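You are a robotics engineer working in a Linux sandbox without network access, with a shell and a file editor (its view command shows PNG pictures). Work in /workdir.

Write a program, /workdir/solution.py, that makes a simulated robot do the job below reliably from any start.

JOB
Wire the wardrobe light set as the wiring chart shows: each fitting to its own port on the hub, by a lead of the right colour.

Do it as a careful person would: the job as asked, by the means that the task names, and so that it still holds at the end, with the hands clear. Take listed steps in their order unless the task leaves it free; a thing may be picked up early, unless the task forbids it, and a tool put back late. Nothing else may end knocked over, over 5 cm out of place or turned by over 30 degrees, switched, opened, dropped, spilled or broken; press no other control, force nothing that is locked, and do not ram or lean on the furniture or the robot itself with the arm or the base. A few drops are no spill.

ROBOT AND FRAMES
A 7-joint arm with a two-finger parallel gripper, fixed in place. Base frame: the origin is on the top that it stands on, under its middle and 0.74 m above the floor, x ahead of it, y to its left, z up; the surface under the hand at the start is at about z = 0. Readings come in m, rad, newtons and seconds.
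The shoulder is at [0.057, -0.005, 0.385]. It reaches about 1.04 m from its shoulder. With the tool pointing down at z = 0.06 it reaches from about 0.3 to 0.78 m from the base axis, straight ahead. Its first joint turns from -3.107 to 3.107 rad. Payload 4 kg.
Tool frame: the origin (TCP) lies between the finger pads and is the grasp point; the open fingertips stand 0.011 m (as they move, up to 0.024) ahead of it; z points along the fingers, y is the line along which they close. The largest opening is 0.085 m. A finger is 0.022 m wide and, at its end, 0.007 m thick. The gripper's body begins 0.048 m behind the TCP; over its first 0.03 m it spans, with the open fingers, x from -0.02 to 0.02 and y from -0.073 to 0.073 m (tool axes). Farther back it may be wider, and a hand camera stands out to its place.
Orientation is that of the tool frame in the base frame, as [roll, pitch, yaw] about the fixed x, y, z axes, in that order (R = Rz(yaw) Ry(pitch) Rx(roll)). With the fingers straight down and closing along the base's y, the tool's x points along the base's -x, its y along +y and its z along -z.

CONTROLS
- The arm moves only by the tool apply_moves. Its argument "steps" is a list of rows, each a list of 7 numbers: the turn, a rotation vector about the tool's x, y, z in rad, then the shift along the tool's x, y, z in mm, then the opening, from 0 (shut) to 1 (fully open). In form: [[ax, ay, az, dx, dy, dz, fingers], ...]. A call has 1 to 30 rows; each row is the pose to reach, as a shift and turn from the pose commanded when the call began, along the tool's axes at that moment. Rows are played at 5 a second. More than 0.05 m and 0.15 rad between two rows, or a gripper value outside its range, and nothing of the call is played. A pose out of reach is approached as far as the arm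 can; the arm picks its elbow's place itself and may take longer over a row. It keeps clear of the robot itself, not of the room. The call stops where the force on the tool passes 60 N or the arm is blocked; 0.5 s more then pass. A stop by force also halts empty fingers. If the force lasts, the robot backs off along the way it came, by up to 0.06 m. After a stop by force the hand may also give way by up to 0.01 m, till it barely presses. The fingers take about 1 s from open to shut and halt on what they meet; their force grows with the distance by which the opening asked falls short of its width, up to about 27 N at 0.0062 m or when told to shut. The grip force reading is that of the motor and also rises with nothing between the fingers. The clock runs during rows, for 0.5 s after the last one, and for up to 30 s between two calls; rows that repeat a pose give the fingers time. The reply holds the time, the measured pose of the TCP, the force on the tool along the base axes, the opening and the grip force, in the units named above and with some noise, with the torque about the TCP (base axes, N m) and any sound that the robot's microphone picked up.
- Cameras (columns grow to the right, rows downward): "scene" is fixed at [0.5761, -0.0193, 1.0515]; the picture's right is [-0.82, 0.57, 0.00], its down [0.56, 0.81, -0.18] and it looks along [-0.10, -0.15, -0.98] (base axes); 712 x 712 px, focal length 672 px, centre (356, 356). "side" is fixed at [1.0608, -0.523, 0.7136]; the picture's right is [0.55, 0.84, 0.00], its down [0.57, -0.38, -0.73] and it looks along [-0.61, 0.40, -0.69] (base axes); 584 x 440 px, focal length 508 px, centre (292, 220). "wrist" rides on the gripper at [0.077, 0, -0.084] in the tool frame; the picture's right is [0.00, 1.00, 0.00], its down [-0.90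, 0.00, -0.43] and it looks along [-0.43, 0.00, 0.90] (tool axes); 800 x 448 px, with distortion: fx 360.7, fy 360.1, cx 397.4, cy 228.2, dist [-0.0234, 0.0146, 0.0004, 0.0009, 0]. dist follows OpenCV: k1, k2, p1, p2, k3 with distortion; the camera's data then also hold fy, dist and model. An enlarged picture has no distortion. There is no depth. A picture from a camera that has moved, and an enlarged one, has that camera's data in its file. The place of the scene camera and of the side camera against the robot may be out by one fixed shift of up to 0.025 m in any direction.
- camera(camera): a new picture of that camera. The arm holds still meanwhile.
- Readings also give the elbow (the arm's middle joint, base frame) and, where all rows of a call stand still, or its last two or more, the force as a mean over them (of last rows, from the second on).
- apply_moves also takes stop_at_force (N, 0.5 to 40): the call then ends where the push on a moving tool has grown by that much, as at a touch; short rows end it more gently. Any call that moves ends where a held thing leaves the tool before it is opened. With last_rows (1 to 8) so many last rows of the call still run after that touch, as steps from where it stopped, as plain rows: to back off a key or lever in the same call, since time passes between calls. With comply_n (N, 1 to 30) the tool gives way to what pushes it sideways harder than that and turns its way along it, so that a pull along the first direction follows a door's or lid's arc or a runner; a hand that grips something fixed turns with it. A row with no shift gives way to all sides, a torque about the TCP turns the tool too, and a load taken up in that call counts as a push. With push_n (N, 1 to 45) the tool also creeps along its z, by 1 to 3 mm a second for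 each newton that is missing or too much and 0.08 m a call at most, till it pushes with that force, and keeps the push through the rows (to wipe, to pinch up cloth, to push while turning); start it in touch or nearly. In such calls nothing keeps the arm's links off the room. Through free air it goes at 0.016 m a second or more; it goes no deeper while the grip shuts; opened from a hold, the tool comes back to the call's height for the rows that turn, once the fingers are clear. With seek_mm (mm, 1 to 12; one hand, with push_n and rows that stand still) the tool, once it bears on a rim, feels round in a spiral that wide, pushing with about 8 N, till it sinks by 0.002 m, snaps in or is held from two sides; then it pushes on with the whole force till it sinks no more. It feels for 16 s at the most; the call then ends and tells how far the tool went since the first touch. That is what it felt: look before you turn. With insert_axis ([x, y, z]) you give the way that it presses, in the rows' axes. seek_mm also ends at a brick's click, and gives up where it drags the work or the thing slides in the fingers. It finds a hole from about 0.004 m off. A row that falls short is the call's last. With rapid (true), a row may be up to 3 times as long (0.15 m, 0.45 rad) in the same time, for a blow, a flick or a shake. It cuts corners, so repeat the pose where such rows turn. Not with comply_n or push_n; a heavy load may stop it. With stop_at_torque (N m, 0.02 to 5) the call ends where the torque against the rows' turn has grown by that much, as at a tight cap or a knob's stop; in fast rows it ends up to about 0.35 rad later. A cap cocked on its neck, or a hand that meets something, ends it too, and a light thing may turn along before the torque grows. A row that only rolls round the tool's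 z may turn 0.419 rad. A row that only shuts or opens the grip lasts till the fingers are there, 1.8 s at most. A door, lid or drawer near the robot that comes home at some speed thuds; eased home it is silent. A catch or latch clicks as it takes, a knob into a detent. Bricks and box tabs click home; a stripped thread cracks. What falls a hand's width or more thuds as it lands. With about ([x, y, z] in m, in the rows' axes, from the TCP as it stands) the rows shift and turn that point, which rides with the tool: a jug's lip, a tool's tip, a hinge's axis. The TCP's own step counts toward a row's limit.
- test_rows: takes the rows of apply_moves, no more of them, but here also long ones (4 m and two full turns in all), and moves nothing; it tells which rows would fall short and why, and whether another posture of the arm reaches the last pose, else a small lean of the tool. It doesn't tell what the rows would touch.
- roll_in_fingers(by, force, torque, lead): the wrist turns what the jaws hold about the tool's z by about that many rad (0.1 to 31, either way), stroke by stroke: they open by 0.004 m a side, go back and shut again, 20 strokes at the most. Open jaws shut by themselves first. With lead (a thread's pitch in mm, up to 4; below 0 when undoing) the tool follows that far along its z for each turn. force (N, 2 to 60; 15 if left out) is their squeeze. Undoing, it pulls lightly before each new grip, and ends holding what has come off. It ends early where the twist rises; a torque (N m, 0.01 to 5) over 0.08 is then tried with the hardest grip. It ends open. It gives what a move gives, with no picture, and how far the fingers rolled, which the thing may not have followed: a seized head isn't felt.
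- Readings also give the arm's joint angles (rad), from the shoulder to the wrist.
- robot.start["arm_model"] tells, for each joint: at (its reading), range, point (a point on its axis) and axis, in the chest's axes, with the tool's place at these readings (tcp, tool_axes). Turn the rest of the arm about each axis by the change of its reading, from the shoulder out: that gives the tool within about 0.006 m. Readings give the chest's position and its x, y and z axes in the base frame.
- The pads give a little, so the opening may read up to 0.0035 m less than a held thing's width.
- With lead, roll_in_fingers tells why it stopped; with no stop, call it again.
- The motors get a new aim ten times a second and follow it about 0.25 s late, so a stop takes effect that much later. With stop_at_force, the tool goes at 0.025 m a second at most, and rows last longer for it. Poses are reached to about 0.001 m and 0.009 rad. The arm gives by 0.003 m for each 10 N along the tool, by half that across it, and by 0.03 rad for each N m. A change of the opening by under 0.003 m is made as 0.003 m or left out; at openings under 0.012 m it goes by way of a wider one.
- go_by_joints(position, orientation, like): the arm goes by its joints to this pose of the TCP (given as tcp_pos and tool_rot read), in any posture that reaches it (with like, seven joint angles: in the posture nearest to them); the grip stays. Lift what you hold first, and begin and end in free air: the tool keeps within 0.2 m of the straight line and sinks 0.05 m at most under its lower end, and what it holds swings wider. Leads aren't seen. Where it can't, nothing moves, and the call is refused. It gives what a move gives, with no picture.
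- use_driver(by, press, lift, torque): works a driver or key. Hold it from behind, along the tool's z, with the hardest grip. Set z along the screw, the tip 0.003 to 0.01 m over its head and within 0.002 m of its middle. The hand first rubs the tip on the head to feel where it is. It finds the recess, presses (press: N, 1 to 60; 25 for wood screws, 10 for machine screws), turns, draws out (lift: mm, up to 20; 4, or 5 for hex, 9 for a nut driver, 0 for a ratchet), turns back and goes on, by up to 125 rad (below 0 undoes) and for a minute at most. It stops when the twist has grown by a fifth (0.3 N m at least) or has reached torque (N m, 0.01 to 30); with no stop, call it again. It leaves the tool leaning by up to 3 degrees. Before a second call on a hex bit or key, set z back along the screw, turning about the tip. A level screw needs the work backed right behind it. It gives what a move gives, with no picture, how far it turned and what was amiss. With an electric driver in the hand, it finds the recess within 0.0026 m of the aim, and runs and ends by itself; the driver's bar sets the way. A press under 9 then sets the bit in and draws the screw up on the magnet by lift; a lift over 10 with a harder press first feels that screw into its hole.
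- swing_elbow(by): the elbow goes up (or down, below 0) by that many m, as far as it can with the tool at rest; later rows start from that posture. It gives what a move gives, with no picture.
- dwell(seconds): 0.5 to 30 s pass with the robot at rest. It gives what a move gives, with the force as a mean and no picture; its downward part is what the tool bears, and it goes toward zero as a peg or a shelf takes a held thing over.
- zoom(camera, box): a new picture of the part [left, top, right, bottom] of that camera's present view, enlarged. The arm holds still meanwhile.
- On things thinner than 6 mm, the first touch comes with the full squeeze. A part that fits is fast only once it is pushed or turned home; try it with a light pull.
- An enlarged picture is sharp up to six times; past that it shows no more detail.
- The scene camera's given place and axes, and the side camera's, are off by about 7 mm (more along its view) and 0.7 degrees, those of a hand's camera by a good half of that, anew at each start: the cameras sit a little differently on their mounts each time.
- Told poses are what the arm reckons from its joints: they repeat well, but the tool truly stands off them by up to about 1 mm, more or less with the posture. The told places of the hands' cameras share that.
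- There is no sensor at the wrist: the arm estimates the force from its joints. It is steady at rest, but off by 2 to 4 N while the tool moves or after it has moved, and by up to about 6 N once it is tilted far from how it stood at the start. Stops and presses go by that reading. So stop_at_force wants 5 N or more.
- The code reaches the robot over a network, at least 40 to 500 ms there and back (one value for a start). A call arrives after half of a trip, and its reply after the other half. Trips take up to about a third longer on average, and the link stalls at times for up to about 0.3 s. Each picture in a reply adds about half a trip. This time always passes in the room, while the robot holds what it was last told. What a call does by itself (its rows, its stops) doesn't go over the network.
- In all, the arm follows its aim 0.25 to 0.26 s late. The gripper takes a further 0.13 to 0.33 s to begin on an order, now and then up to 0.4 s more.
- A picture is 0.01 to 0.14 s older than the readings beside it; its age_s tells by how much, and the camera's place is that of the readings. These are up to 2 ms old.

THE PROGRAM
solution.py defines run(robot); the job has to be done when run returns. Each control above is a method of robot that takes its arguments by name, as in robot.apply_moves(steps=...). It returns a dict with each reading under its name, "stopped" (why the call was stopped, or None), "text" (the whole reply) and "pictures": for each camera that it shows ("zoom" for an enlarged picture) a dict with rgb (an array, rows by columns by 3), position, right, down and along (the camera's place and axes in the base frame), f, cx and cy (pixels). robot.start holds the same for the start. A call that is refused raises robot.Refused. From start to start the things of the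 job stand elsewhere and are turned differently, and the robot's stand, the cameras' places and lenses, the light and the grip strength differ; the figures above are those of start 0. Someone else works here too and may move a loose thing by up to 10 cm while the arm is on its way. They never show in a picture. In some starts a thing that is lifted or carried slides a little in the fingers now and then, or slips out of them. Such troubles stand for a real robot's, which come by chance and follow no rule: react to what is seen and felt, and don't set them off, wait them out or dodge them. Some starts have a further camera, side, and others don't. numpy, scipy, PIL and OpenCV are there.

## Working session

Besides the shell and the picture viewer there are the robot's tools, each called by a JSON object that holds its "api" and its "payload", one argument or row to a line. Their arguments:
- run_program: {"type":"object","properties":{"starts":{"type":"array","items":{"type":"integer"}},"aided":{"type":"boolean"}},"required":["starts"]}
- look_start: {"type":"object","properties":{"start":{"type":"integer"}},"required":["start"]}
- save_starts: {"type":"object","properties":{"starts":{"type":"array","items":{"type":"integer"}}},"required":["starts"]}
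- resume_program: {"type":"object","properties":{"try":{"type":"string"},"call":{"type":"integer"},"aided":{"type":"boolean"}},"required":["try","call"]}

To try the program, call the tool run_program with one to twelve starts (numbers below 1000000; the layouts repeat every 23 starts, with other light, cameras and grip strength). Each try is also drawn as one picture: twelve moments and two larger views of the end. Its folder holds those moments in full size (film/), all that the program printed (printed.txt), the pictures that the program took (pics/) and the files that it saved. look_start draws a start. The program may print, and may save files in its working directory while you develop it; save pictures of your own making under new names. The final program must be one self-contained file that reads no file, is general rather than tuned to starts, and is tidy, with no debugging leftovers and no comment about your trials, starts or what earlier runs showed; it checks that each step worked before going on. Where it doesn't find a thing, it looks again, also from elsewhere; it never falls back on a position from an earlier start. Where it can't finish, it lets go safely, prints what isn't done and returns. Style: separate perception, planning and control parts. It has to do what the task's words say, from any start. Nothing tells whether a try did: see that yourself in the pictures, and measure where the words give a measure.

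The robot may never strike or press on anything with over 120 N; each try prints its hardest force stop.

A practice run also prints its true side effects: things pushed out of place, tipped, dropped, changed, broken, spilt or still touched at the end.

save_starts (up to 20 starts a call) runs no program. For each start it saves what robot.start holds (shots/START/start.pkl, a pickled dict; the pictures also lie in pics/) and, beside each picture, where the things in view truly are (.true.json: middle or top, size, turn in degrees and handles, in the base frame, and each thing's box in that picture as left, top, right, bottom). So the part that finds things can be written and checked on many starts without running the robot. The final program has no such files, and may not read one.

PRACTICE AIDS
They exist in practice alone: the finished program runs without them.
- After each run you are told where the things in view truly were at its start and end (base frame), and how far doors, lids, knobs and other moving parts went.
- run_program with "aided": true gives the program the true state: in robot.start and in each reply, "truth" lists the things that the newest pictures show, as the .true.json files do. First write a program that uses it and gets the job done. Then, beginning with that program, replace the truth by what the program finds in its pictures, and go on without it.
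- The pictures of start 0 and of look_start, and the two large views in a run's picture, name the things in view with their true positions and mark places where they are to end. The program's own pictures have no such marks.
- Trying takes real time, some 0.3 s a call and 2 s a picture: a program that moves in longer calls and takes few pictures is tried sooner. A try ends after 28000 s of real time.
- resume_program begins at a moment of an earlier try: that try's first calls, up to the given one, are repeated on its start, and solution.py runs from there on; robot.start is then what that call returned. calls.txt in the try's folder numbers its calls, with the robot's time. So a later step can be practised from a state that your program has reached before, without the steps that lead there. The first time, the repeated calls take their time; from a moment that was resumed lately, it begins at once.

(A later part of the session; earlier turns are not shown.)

```bash
cd /workdir; cat dev/src/30_kit.py
```

```text
# ----------------------------------------------------------------------------
# Perception: the kit and its chart
# ----------------------------------------------------------------------------

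def material_maps(picture):
    """Per material, 1 where a pixel looks like it, down to -1 where not, 0 where hidden."""
    red, blue, bright = picture.hues()
    view = picture.open_view()
    table = ramp(red, -0.03, -0.09) * ramp(blue, 0.2, 0.1)
    usual = np.median(bright[table * view > 0.5]) if (table * view).mean() > 0.03 else np.median(bright)
    maps = {"table": table,
            "wood": ramp(blue, -0.2, -0.3) * ramp(red, 0.0, 0.06),
            "white": ramp(bright - usual, 0.15, 0.3) * ramp(np.abs(red), 0.13, 0.08) * ramp(blue, -0.25, -0.18),
            "dark": ramp(bright - usual, -0.3, -0.5)}
    return {name: np.float32((1.3 * share - 0.3 - 0.7 * table * (name != "table")) * view)
            for name, share in maps.items()}


def kit_swatches():
    """Points on and round the kit, each set with its material and weight."""
    def points(xs, ys, z):
        return MM * at_height(lattice(xs, ys).reshape(-1, 2), z)

    def tops(fittings):
        return np.vstack([points(PORTS[6 + k, 0] / MM + np.array([-11, 0, 11]), [100, 120], 88) for k in fittings])

    between = [-257, -190, -95, 14, 116, 187, 259]
    return [("white", 2, points(np.arange(-102, 103, 34), [6, 20, 34], 46)),
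            ("white", 2, tops(k for k in range(6) if k not in DARK_FITTINGS)),
            ("dark", 1, tops(DARK_FITTINGS)),
            ("wood", 2, points(between, [98, 122, 148], 63)),
            ("wood", 1, points([-118, 118], [10, 30, 50, 70], 18)),
            ("table", 1, np.vstack([points(np.arange(-120, 121, 30), [-22], 0),
                                    points([-250, -200, -150, 150, 200, 250], [10, 50], 0)]))]


def locate_kit(pictures, near=None):
    """The kit's pose to a few millimetres, and how well it matches the pictures (at most 1)."""
    swatches = kit_swatches()
    maps = [material_maps(picture) for picture in pictures]

    def best_of(middle, span, step, angles):
        offsets = np.arange(-span, span + step / 2, step)
        places = at_height(middle[:2] + lattice(offsets, offsets).reshape(-1, 2), 0)
        if len(places) > 2000:
            hub_white = sum(p.sample(places + 0.046 * UP, cv2.dilate(m["white"], disc(0.03 * p.focal[0]))) > 0.3
                            for p, m in zip(pictures, maps))
            near_wood = sum(p.sample(places + 0.018 * UP, cv2.dilate(m["wood"], disc(0.07 * p.focal[0]))) > 0.3
                            for p, m in zip(pictures, maps))
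            likely = hub_white * near_wood > 0
            places = places[likely] if likely.any() else places[:1]
        scores = np.zeros((len(angles), len(places)))
        for row, angle in zip(scores, angles):
            for material, weight, points in swatches:
                world = places[:, None] + points @ turn(angle * UP).T
                for picture, materials in zip(pictures, maps):
                    row += weight * picture.sample(world, materials[material]).mean(1)
        i, j = np.unravel_index(scores.argmax(), scores.shape)
        return places[j], angles[i], scores[i, j] / len(pictures) / sum(s[1] for s in swatches)

    if near is None:
        place, angle, _ = best_of(np.array([0.2, 0.0]), 0.85, 0.014, np.arange(0, 2 * np.pi, 0.1))
    else:
        angle = np.arctan2(near.rot[1, 0], near.rot[0, 0])
        place, angle, _ = best_of(near.pos, 0.07, 0.007, angle + np.linspace(-0.12, 0.12, 7))
    place, angle, score = best_of(place, 0.016, 0.002, angle + np.linspace(-0.07, 0.07, 15))
    return Pose(place, turn(angle * UP)), score


def find_port(picture, kit, port, reach):
    """The point of a port's face at which the picture shows its hole, or None."""
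    expected = kit.outer(PORTS[port])
    facing = unit(expected - picture.camera.pos) @ kit.rot[:, 1]
    if facing < 0.3:
        return None
    pixel = picture.pixel_size(expected)
    step = np.clip(pixel / 3, 0.08 * MM, 0.2 * MM)

    def square(half):
        offsets = step * np.arange(-round(half / step), round(half / step) + 1)
        return lattice(offsets, offsets)

    radius = norm(square(4.6 * MM))
    template = np.float32(radius > PORT_RADIUS)
    if port - 6 in DARK_FITTINGS:
        template *= radius < PORT_RADIUS + 0.8 * MM
    template = cv2.GaussianBlur(template, (0, 0), sigmaX=0.7 * pixel / step, sigmaY=0.7 * pixel / step / facing)
    face = expected + square(4.6 * MM + reach) @ kit.rot[:, [0, 2]].T
    patch = np.float32(np.sqrt(picture.sample(face).mean(-1)))
    match = cv2.matchTemplate(patch, template, cv2.TM_CCOEFF_NORMED)
    _, score, _, (col, row) = cv2.minMaxLoc(match)
    inside = 0 < min(row, col) and max(row, col) < len(match) - 1
    return face[row + len(template) // 2, col + len(template) // 2] if score > 0.65 and inside else None


def port_sightings(picture, kit, reach):
    """The ports that show in a picture, and their pixel places."""
    in_view = picture.sample(kit.outer(PORTS), cv2.erode(picture.open_view(), disc(8), borderValue=0)) > 0.99
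    found = {port: find_port(picture, kit, port, reach) for port in np.flatnonzero(in_view)}
    ports = [port for port, place in found.items() if place is not None]
    return ports, picture.project(np.reshape([found[port] for port in ports], (-1, 3)))


def calibrate(sightings, kit):
    """From (picture, ports, pixels) triples: the kit's pose, the camera's mounting error and the misfit in pixels."""
    spread = np.r_[[0.002, 0.002, 0.1, 0.03, 0.03, 0.0006], [0.005] * 3, [0.004] * 3,
                   ([0.0006] * 3 + [0.0003] * 3) * len(sightings)]

    def moved(change):
        return Pose(at_height(kit.pos, 0) + change[3:6], turn(change[:3]) @ upright)

    def misfits(x):
        change = x * spread
        ports = moved(change).outer(PORTS)
        return np.concatenate([(picture.remount(change[6:12] + own).project(ports[seen]) - pixels).ravel()
                               for (picture, seen, pixels), own in zip(sightings, change[12:].reshape(-1, 6))])

    def residuals(x, scale):
        misfit = misfits(x) / 0.25
        return np.r_[misfit / (1 + (misfit / scale) ** 2) ** 0.375, x]

    upright = turn(np.arctan2(kit.rot[1, 0], kit.rot[0, 0]) * UP)
    x = np.zeros(len(spread))
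    for scale in (20, 2):
        x = least_squares(residuals, x, args=(scale,), max_nfev=25).x
    misfit = np.median(np.abs(misfits(x)))
    error = (x * spread)[6:12]
    for picture, _, _ in sightings:
        picture.remount(error)
    return moved(x * spread), error, misfit


def chart_frame_lines():
    """Points on the lines round the chart's hub and fittings."""
    def outline(left, right, low, high):
        return np.vstack([lattice(np.arange(left, right, 9), [low, high]).reshape(-1, 2),
                          lattice([left, right], np.arange(low, high, 4)).reshape(-1, 2)])

    boxes = [outline(x - 27.5, x + 27.5, 231, 269) for x in CHART_FITTING_ENDS[:, 0] / MM]
    return at_height(MM * np.vstack(boxes + [outline(-167.5, 167.5, 84, 125)] * 2), 0)


def ink(picture, width):
    """How much darker each pixel is than the paper round it, from 0 to 1."""
    darkest = picture.rgb.min(-1)
    paper = cv2.morphologyEx(darkest, cv2.MORPH_CLOSE, disc(max(width, 2)))
    return np.float32(ramp((paper - darkest) / (paper + 40), 0.04, 0.3) * picture.open_view())


def locate_chart(picture, kit):
    """The chart's frame, and how much of its printed lines shows there (at most 1)."""
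    usual, lines = chart_frame(kit), chart_frame_lines()
    pixel = picture.pixel_size(usual.outer([0, 0.18, 0]))
    marks = ink(picture, 5 * MM / pixel)

    def frame(x, y, angle):
        return Pose(usual.pos + kit.rot @ [x, y, 0], turn(angle * UP) @ usual.rot)

    def ranked(middle, spans, step):
        sharp = cv2.GaussianBlur(marks, (0, 0), max(0.6 * step / pixel, 0.5))
        sharp -= cv2.GaussianBlur(marks, (0, 0), (step + 4 * MM) / pixel)
        xs, ys, angles = (m + np.arange(-s, s + d / 2, d) for m, s, d in zip(middle, spans, (step, step, step / 0.2)))
        places = lattice(xs, ys).reshape(-1, 2)
        shifts = at_height(places, 0) @ kit.rot.T
        scores = np.array([picture.sample(frame(0, 0, a).outer(lines) + shifts[:, None], sharp).mean(1) for a in angles])
        return sorted(((row.max(), *places[row.argmax()], a) for row, a in zip(scores, angles)), reverse=True)

    rough = ranked((0, 0.02, 0), (0.2, 0.08, 0.3), 4 * MM)[:4]
    chart = frame(*max(ranked(guess[1:], (6 * MM, 6 * MM, 0.025), 0.8 * MM)[0] for guess in rough)[1:])
    return chart, picture.sample(chart.outer(lines), cv2.dilate(marks, disc(1))).mean()


@dataclass(frozen=True)
class Wire:
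    hub: int
    fitting: int
    colour: str

    def __str__(self):
        return f"{PORT_NAMES[self.fitting]} to {PORT_NAMES[self.hub]} ({self.colour})"


def read_chart(picture, chart):
    """The wires that the chart shows, or None where it cannot be read with certainty."""
    pixel = picture.pixel_size(chart.outer([0, 0.18, 0]))
    marks = ink(picture, 5 * MM / pixel)
    drawn, lines = np.zeros((6, 6)), {}
    for i, j in itertools.product(range(6), repeat=2):
        line = np.linspace(CHART_FITTING_ENDS[i], CHART_HUB_ENDS[j], 60)
        across = unit(line[-1] - line[0])[::-1] * [1, -1]
        sides = [line[:, None] + side * np.linspace(1, 4, 7)[:, None] * MM * across for side in (-1, 1)]
        edges = [picture.sample(chart.outer(at_height(side, 0)), marks).max(1) for side in sides]
        drawn[i, j], lines[i, j] = np.mean(np.minimum(*edges) > 0.25), chart.outer(at_height(line, 0))
    wires = []
    for i, j in zip(*linear_sum_assignment(-drawn)):
        if drawn[i, j] < 0.8 or np.delete(drawn[i], j).max() > drawn[i, j] - 0.15:
            return None
        red, _, blue = np.median(picture.sample(lines[i, j]), 0)
        wires.append(Wire(int(j), 6 + int(i), "red" if red > 1.6 * blue else "blue" if blue > 1.5 * red else "white"))
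    return wires
```

```bash
cd /workdir; cat dev/src/40_leads.py
```

```text
# ----------------------------------------------------------------------------
# Perception: leads
# ----------------------------------------------------------------------------

WHITE_LAYER, TABLE_LAYER = COLOURS.index("white"), len(COLOURS)


def colour_layers(picture, pixel):
    """How much each pixel looks like a red, blue or white lead, or like the table."""
    red, blue, bright = picture.hues()
    green = (red < -0.04) & (red + blue < -0.09) & (bright > 3.9)
    if green.mean() > 0.04:
        table = [np.median(channel[green]) for channel in (red, blue, bright)]
    else:
        table = [-0.16, -0.08, np.percentile(bright, 90) - 0.5]
    red, blue, bright = red - table[0], blue - table[1], bright - table[2]
    bare = ramp(red, 0.09, 0.05) * ramp(blue, 0.2, 0.12) * ramp(blue, -0.25, -0.15) * ramp(bright, -1.3, -1.0)
    weight = np.float32(bare * ramp(bright, 0.35, 0.2))
    window = (2 * int(0.025 / pixel) + 1,) * 2
    shade = cv2.blur(weight * np.float32(bright), window) / (cv2.blur(weight, window) + 0.02)
    white = np.minimum.reduce([ramp(bright - shade, 0.08, 0.28), ramp(red, 0.04, 0.085), ramp(red, 0.36, 0.28),
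                               ramp(blue, -0.12, -0.05), ramp(blue, 0.3, 0.2)])
    return np.float32(np.dstack([ramp(red, 0.4, 0.75) * ramp(red + blue, 0.25, 0.5),
                                 ramp(blue, 0.17, 0.42) * ramp(bright, -1.6, -1.3) * ramp(red, 0.25, 0.1),
                                 white, bare]))


@dataclass(eq=False)
class Piece:
    """A plug or a short piece of cord; its axis points toward the pin."""
    colour: str
    centre: np.ndarray
    axis: np.ndarray
    is_plug: bool = True

    @property
    def radius(self):
        return BODY_RADIUS if self.is_plug else CORD_RADIUS

    def at(self, along):
        return self.centre + np.multiply.outer(along, self.axis)


def mean_cover(sample, centres, axes, alongs, acrosses):
    """The mean of a layer, read by sample(points), over a grid round each pose (millimetres along and across)."""
    along, across = MM * lattice(alongs, acrosses).reshape(-1, 2).T
    return sample(centres[..., None, :] + along[:, None] * axes[..., None, :]
                  + across[:, None] * unit(np.cross(UP, axes))[..., None, :]).mean(-1)


def clutter(sample, piece):
    """The share of the fingers' places beside a piece that leads take up."""
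    acrosses = piece.radius / MM + np.arange(3, 12)
    return mean_cover(sample, piece.centre, piece.axis, np.arange(-15, 13), np.r_[-acrosses, acrosses])


def cord_likeness(sample, centres, axes):
    """How much a colour layer looks like a cord at each pose (at most 1)."""
    cover = partial(mean_cover, sample, centres, axes, np.arange(-10, 11, 2.5))
    return cover([-1.6, -0.8, 0, 0.8, 1.6]) - cover([-3.4, -2.6, 2.6, 3.4])


def plug_likeness(sample, centres, axes):
    """How much a colour layer looks like a plug at each pose (at most 1)."""
    cover = partial(mean_cover, sample, centres, axes)
    body = cover([-11, -5, 0, 5, 11], [-3.8, 0, 3.8])
    left, right = cover([-10, -3, 4, 11], [7.8]), cover([-10, -3, 4, 11], [-7.8])
    tail = 0.5 * cover([-15, -18], [-2.6, 2.6]) + 0.5 * cover([-21, -24, -27, -30], [0])
    ahead = 0.5 * cover([15.5, 18], [-4.4, 4.4]) + 0.5 * cover([24, 27, 30], [-1, 1])
    return (1.6 * body - 1 + 0.4 * tail - 0.4 * ahead - 0.15 * cover([-17, -21], [-5.8, 5.8])
            - 0.4 * np.minimum(left, right) - 0.15 * np.maximum(left, right))


class TableMap:
    """The table seen from above, pieced together from pictures; a cell is a millimetre wide."""

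    LOW, SIZE, HEIGHT = np.array([-0.72, -0.52]), (860, 1440), 3.5 * MM

    def __init__(self, kit):
        self.kit = kit
        self.layers = np.zeros(self.SIZE + (4,), np.float32)
        self.quality = np.zeros(self.SIZE, np.float32)
        self.source = np.zeros(self.SIZE, np.uint8)
        self.cameras = []

    def places(self, cells):
        return self.kit.outer(at_height(self.LOW + MM * np.asarray(cells), self.HEIGHT))

    def cells(self, places):
        return (self.kit.inner(places)[..., :2] - self.LOW) / MM

    def sample(self, places, image):
        return bilinear(image, self.cells(places))

    def add(self, picture, screens):
        """Paste a picture in, but for what the screens (boxes with their frames) hide."""
        def spread(values):
            return cv2.resize(np.float32(values), (cols, rows))

        def behind(boxes, margin):
            return np.any([box_between(frame.inner(eye), frame.inner(places), box + [[-margin], [margin]])
                           for frame, box in boxes], 0)

        (rows, cols), eye = self.SIZE, picture.camera.pos
        places = self.places(lattice(np.arange(1.5, cols, 4), np.arange(1.5, rows, 4)))
        pixels = spread(picture.project(places))
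        quality = spread(unit(eye - places)[..., 2] ** 2 * MM / picture.pixel_size(places) * ~behind(screens, 0.0))
        quality *= cv2.remap(picture.open_view(), pixels, None, cv2.INTER_LINEAR) > 0.99
        pixel = 1.2 * eye[2] / picture.focal[0]
        layers = colour_layers(picture, pixel)
        broad = cv2.morphologyEx(np.uint8(layers[..., WHITE_LAYER] > 0.3), cv2.MORPH_OPEN, np.ones((int(0.03 / pixel),) * 2))
        layers[..., WHITE_LAYER] *= cv2.dilate(broad, disc(3)) == 0
        layers = cv2.remap(layers, pixels, None, cv2.INTER_LINEAR)
        layers[..., WHITE_LAYER] *= 1 - spread(behind([(self.kit, box) for box in (HUB_BOX, BATTEN_BOX, *FITTING_BOXES)], 3 * MM))
        better = quality > 1.25 * self.quality
        self.layers[better], self.quality[better], self.source[better] = layers[better], quality[better], len(self.cameras)
        self.cameras.append(eye)

    def top(self):
        """Where the table is."""
        bare = cv2.morphologyEx(np.uint8(self.layers[..., TABLE_LAYER] > 0.5), cv2.MORPH_OPEN, np.ones((9, 9)))
        _, labels, stats, _ = cv2.connectedComponentsWithStats(cv2.dilate(bare, np.ones((25, 25))))
        areas = np.r_[0, stats[1:, cv2.CC_STAT_AREA]]
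        points = cv2.findNonZero(bare * (areas > 0.15 * areas.max())[labels])
        mask = np.zeros(self.SIZE, np.uint8)
        if points is not None:
            cv2.fillConvexPoly(mask, cv2.convexHull(points), 1)
        return mask

    def ray_from(self, place):
        col, row = np.clip(np.int32(self.cells(place)), 0, np.array(self.SIZE[::-1]) - 1)
        return self.cameras[self.source[row, col]] - place

    def showing_place(self, point):
        """Where a point above the table shows on the map."""
        ray = self.ray_from(point)
        return point + (self.HEIGHT - point[2]) / ray[2] * ray

    def resting_place(self, place, radius):
        """Where a thing that shows at a place truly lies, as it may rest on the kit."""
        ray = self.ray_from(place)
        points = place + np.outer((np.arange(0.1, radius - 1e-4, -0.5 * MM) - place[2]) / ray[2], ray)
        return points[np.argmax(points[:, 2] <= support_height(self.kit, points) + radius + 1e-4)]


def support_height(kit, places):
    """The height of the table or of the kit's top at each place."""
    flat = kit.inner(places)[..., :2]
    return np.max([box[1, 2] * ((flat > box[0, :2]) & (flat < box[1, :2])).all(-1)
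                   for box in (PLATE_BOX, HUB_BOX, BATTEN_BOX, *FITTING_BOXES)], 0)


def find_plugs(table, layer, colour):
    """The plugs of one colour on the map, the clearest first."""
    thick = cv2.GaussianBlur(layer, (0, 0), 3.0)
    cells = 2 * np.argwhere(thick[::2, ::2] > 0.68)[:4000, ::-1]
    if not len(cells):
        return []

    def sample(points):
        return table.sample(points, layer)

    def best_axes(centres, angles):
        scores = plug_likeness(sample, centres[:, None], heading(angles)[None])
        return scores.max(1), angles[scores.argmax(1)]

    centres = table.places(cells)
    scores, angles = best_axes(centres, np.arange(0, 2 * np.pi, np.pi / 18))
    nudges = at_height(0.7 * MM * lattice(np.arange(-3, 4), np.arange(-3, 4)).reshape(-1, 2), 0)
    plugs = []
    while scores.max() > 0.35:
        k = scores.argmax()
        fine, fine_angles = best_axes(centres[k] + nudges, angles[k] + np.linspace(-0.15, 0.15, 11))
        plug = Piece(colour, centres[k] + nudges[fine.argmax()], heading(fine_angles[fine.argmax()]))
        offsets = centres - plug.centre
        scores[(np.abs(offsets @ plug.axis) < 0.026) & (norm(np.cross(offsets, plug.axis)) < 0.008)] = 0
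        if fine.max() > 0.5:
            plugs.append(plug)
    return plugs


@dataclass(eq=False)
class Cord:
    """A stretch of cord from a plug to wherever it could be followed, which may be the far plug."""
    plug: Piece
    points: np.ndarray
    far_plug: Piece = None

    STEP = 4 * MM


def cord_gains(table, layer):
    """What following a cord gains at each cell: most on its middle, a loss on the bare table."""
    near = cv2.GaussianBlur(layer, (0, 0), 1.1)
    ridge = near - 0.35 * cv2.GaussianBlur(layer, (0, 0), 3.0)
    return np.float32(np.minimum(2.0 * ridge, 1.1 + 0.3 * ridge) - 0.3 - 0.7 * table.layers[..., TABLE_LAYER] * (1 - near))


def follow_cord(table, gains, start, ends):
    """The smooth line along which a cord runs from a plug, perhaps to one of the plugs in ends."""
    bends = np.array([-0.42, -0.28, -0.16, -0.07, 0, 0.07, 0.16, 0.28, 0.42])
    paths, angles, totals = start.at(TAIL_END)[None, None], bearing(-start.axis[None]), np.zeros(1)
    best = (0.0, paths[0], None)
    for step in range(1, int(1.1 * CORD_LENGTH / Cord.STEP)):
        angles = (angles[:, None] + bends).ravel()
        parents = np.repeat(np.arange(len(paths)), len(bends))
        ways = heading(angles)
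        places = paths[parents, -1] + Cord.STEP * ways
        gain = (table.sample(places, gains) + table.sample(places - 0.5 * Cord.STEP * ways, gains)) / 2
        if step > 8:
            gain -= 1.2 * (norm(paths[parents, :-6] - places[:, None]).min(1) < 2.8 * MM)
        for plug in ends:
            gain -= 1.5 * (norm(places[:, None] - plug.at(MM * np.array([-14, -7, 0, 7]))).min(1) < 5 * MM)
        totals = totals[parents] + gain - 5 * np.tile(bends, len(paths)) ** 2
        order = np.argsort(-totals)
        keys = np.round(np.c_[places[order, :2] / (2 * MM), angles[order] / 0.2])
        keep = order[np.sort(np.unique(keys, axis=0, return_index=True)[1])[:70]]
        paths = np.concatenate([paths[parents[keep]], places[keep, None]], 1)
        angles, totals, ways = angles[keep], totals[keep], ways[keep]
        if totals[0] > best[0]:
            best = (totals[0], paths[0], None)
        misfit = abs(step * Cord.STEP - CORD_LENGTH)
        for plug in ends if misfit < 0.06 else ():
            arrived = np.flatnonzero((norm(paths[:, -1] - plug.at(TAIL_END)) < 4.5 * MM) & (ways @ plug.axis > 0.7))
            if len(arrived) and totals[arrived[0]] + 25 - 200 * misfit > best[0]:
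                best = (totals[arrived[0]] + 25 - 200 * misfit, paths[arrived[0]], plug)
        if totals[0] < best[0] - (30 if best[2] else 9):
            break
    return Cord(start, *best[1:])


class Scene:
    """What lies on the table: the plugs of one colour with their cords, and the free room."""

    def __init__(self, table, colour, seated_ports):
        self.table, self.top = table, table.top()
        self.layer = table.layers[..., COLOURS.index(colour)] * self.top
        self.leads = np.float32(table.layers[..., :TABLE_LAYER].max(-1))
        self.edge = MM * cv2.distanceTransform(self.top, cv2.DIST_L2, 3)
        inward = table.kit.rot[:, 1]
        seated = {port: Piece(colour, table.showing_place(table.kit.outer(PORTS[port]) - SEATED * inward), inward)
                  for port in seated_ports}
        loose = [plug for plug in find_plugs(table, self.layer, colour)
                 if all(norm(plug.centre - other.centre) > 0.016 for other in seated.values())][:10]
        gains, plugs = cord_gains(table, self.layer), loose + list(seated.values())
        cords = {plug: follow_cord(table, gains, plug, [other for other in plugs if other is not plug]) for plug in plugs}
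        self.loose = [cords[plug] for plug in loose]
        self.seated = {port: cords[plug] for port, plug in seated.items()}

    def colour_at(self, places):
        return self.table.sample(places, self.layer)

    def leads_at(self, places):
        return self.table.sample(places, self.leads)

    def edge_distance(self, places):
        return self.table.sample(places, self.edge)

    def room_without(self, cord):
        """A function that tells the free room round places once a lead has been lifted."""
        bare = np.uint8(self.table.layers[..., TABLE_LAYER] > 0.3)
        leads = cv2.morphologyEx(np.uint8(self.leads > 0.6), cv2.MORPH_OPEN, np.ones((2, 2)))
        tips = [plug.at(PIN_TIP) for plug in (cord.plug, cord.far_plug) if plug]
        for image, value in ((bare, 1), (leads, 0)):
            cv2.polylines(image, [np.int32(self.table.cells(np.vstack([tips[0], cord.points, *tips[1:]])))], False, value, 18)
        free = MM * cv2.distanceTransform(cv2.medianBlur(bare, 9) * (1 - leads), cv2.DIST_L2, 3)
        return partial(self.table.sample, image=np.float32(np.minimum(free, self.edge - 0.03)))


def plug_outline(centre, axis, eye, parts):
    """Points on a plug's outline as seen from the eye, and points just outside them."""
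    toward = eye - centre - ((eye - centre) @ axis) * axis
    near, side = unit(toward), unit(np.cross(axis, toward))
    behind = (eye - centre) @ axis < 0
    on, off = [], []

    def flanks(alongs, radii):
        for sign in (-1, 1):
            lean = radii / norm(toward)
            outward = np.outer(lean, near) + np.outer(sign * np.sqrt(1 - lean ** 2), side)
            on.append(centre + np.outer(alongs, axis) + radii[:, None] * outward)
            off.append(outward)

    def rim(along, radius, angles, end):
        half = 1 if behind == (end > 0) else -1
        points = centre + along * axis + radius * (np.outer(half * np.cos(angles), near) + np.outer(np.sin(angles), side))
        tangents = np.outer(-half * np.sin(angles), near) + np.outer(np.cos(angles), side)
        outward = unit(np.cross(tangents, eye - points))
        on.append(points)
        off.append(outward * np.sign(end * outward @ axis)[:, None])

    rim(BODY_HALF, BODY_RADIUS - 0.4 * MM, np.linspace(-1.1, 1.1, 14), 1)
    rim(-BODY_HALF, BODY_RADIUS - 0.6 * MM, np.outer([-1, 1], np.linspace(1.0, 1.3, 5)).ravel(), -1)
    alongs = np.linspace(-16 * MM, TAIL_END + MM, 7)
    flanks(alongs, np.interp(alongs, [TAIL_END, -BODY_HALF], TAIL_RADII[::-1]))
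    if "body" in parts:
        flanks(np.linspace(-12 * MM, 12 * MM, 16), np.full(16, BODY_RADIUS))
    coloured = sum(map(len, on))
    if "pin" in parts:
        flanks(np.linspace(17.5 * MM, 19 * MM, 3), np.full(3, PIN_RADIUS))
        ball = centre + (PIN_TIP - PIN_RADIUS) * axis
        onward = unit(np.cross(eye - ball, side))
        angles = np.linspace(-1.2, 1.2, 9)
        outward = np.outer(np.cos(angles), onward * np.sign(onward @ axis)) + np.outer(np.sin(angles), side)
        on.append(ball + PIN_RADIUS * outward)
        off.append(outward)
    return np.vstack(on), np.vstack(off), coloured


def edge_strengths(picture, colour, points, outward, coloured, offsets):
    """How well an edge of the plug shows at offsets outward from each outline point."""
    width = max(0.9 * picture.pixel_size(points[0]), 0.15 * MM)
    inner, outer = (picture.sample(points[:, None] + (offsets + d)[:, None] * outward[:, None]) for d in (-width, width))
    change = np.sqrt(inner + 5) - np.sqrt(outer + 5)
    tint = {"red": [1.0, -0.8, -0.2], "blue": [-0.6, -0.4, 1.0], "white": [0.8, -0.3, 0.5]}[colour]
    strength = np.maximum(change @ tint, 0.3 * norm(change))
    strength[coloured:] = 0.6 * norm(change[coloured:])
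    return strength


def fit_outline(pictures, colour, pose_of, start, spread, parts, reaches):
    """Fit a plug's outline to the pictures' edges.

    pose_of(x) gives the centre and the axis; x is expected within spread of zero.
    Returns x and the share of the outline that lies on an edge.
    """
    x = np.array(start, float)
    for reach in reaches:
        offsets = np.linspace(-reach, reach, 31)
        slopes, gaps, weights = [], [], []
        for picture in pictures:
            points, outward, coloured = plug_outline(*pose_of(x), picture.camera.pos, parts)
            strength = edge_strengths(picture, colour, points, outward, coloured, offsets)
            strength *= np.exp(-0.5 * (offsets / reach) ** 2)
            gaps.append(offsets[strength.argmax(1)])
            weights.append(ramp(strength.max(1), 0.15, 0.7))
            slopes.append(np.array([((plug_outline(*pose_of(x + d), picture.camera.pos, parts)[0] - points) * outward).sum(1)
                                    for d in 1e-3 * np.diag(spread)]).T / 1e-3)
        slopes, gaps, weights = np.clip(np.vstack(slopes), -0.05, 0.05), np.concatenate(gaps), np.concatenate(weights)
        change, scale = np.zeros(len(x)), max(0.2 * reach, 0.15 * MM)
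        for _ in range(6):
            trust = weights / (1 + ((gaps - slopes @ change) / scale) ** 2) / (2 * scale) ** 2
            change = np.linalg.solve(slopes.T * trust @ slopes + np.eye(len(x)), slopes.T * trust @ gaps - x / spread)
        x += change * spread
    return x, np.mean((weights > 0.3) & (np.abs(gaps - slopes @ change) < 0.4 * MM))


def measure_piece(pictures, expected):
    """From two close pictures, a lying piece's pose and the clutter beside it; None where it is not there."""
    layers = [colour_layers(picture, picture.pixel_size(expected.centre)) for picture in pictures]
    first, second = (partial(picture.sample, image=layer[..., COLOURS.index(expected.colour)].copy())
                     for picture, layer in zip(pictures, layers))
    likeness = plug_likeness if expected.is_plug else cord_likeness
    centre, axis = expected.centre, expected.axis
    for step, count, swing in ((1.5 * MM, 14, 0.4), (0.3 * MM, 6, 0.08)):
        offsets = step * np.arange(-count, count + 1)
        centres = centre + lattice(offsets if expected.is_plug else [0], offsets).reshape(-1, 2) @ [axis, np.cross(UP, axis)]
        axes = heading(bearing(axis) + np.linspace(-swing, swing, 9))
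        scores = likeness(first, centres[:, None], axes[None]) - 12 * norm(centres - centre)[:, None]
        i, j = np.unravel_index(scores.argmax(), scores.shape)
        centre, axis = centres[i], axes[j]
    ray = unit(pictures[0].camera.pos - centre)
    heights, slopes = np.arange(expected.radius, 0.1, 0.5 * MM), np.linspace(-0.7, 0.7, 15)
    centres, axes = centre + np.outer((heights - centre[2]) / ray[2], ray), unit(axis + np.outer(slopes, ray))
    scores = np.mean([likeness(sample, centres[:, None], axes[None]) for sample in (first, second)], 0)
    i, j = np.unravel_index(np.argmax(scores - 2 * heights[:, None] - 0.15 * np.abs(slopes)), scores.shape)
    centre, axis, found = centres[i], axes[j], scores[i, j] > 0.4
    if found and expected.is_plug:
        def pose_of(x):
            return centres[i] + x[:3], unit(axes[j] + x[3] * np.cross(UP, axes[j]) + x[4] * UP)

        x, share = fit_outline(pictures, expected.colour, pose_of, np.zeros(5), np.array([0.004, 0.004, 0.006, 0.2, 0.3]),
                               ["body"], MM * np.array([2.0, 1.4, 1.0, 0.7, 0.7]))
        (centre, axis), found = pose_of(x), share > 0.5
    piece = replace(expected, centre=centre, axis=axis)
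    return (piece, clutter(partial(pictures[0].sample, image=layers[0][..., :TABLE_LAYER].max(-1)), piece)) if found else None


def measure_held_plug(picture, tool, held):
    """The pose in the tool's frame of the plug between the fingers, which was last known as held."""
    def pose_of(x):
        return tool.outer(held.centre + x[:3]), tool.rot @ turn([0, x[3], 0]) @ held.axis

    loose = np.array([0.004, 0.001, 0.004, 0.12])
    fits = [fit_outline([picture], held.colour, pose_of, [along, 0, 0, 0], loose, ["pin"], MM * np.array([1.8, 1.2, 0.7, 0.5]))
            for along in MM * np.array([0, -3, 3, -6, 6])]
    x, share = max(fits, key=lambda fit: fit[1] - 0.02 * norm(fit[0] / loose))
    return Piece(held.colour, held.centre + x[:3], turn([0, x[3], 0]) @ held.axis) if share > 0.5 else None


def seat_gap(picture, kit, mouth, colour):
    """How far the plug in a port stands out from its seat, or None where no such plug shows there."""
    def pose_of(x):
        return mouth + kit.rot @ [x[1], -SEATED - x[0], 0], kit.rot @ unit([x[2], 1, 0])

    fits = [fit_outline([picture], colour, pose_of, [gap, 0, 0], np.array([0.006, 0.001, 0.04]), ["body"],
                        MM * np.array([1.6, 1.0, 0.7, 0.7])) for gap in (0, CATCH, 2 * CATCH)]
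    x, share = max(fits, key=lambda fit: fit[1])
    return x[0] if share > 0.55 else None
```

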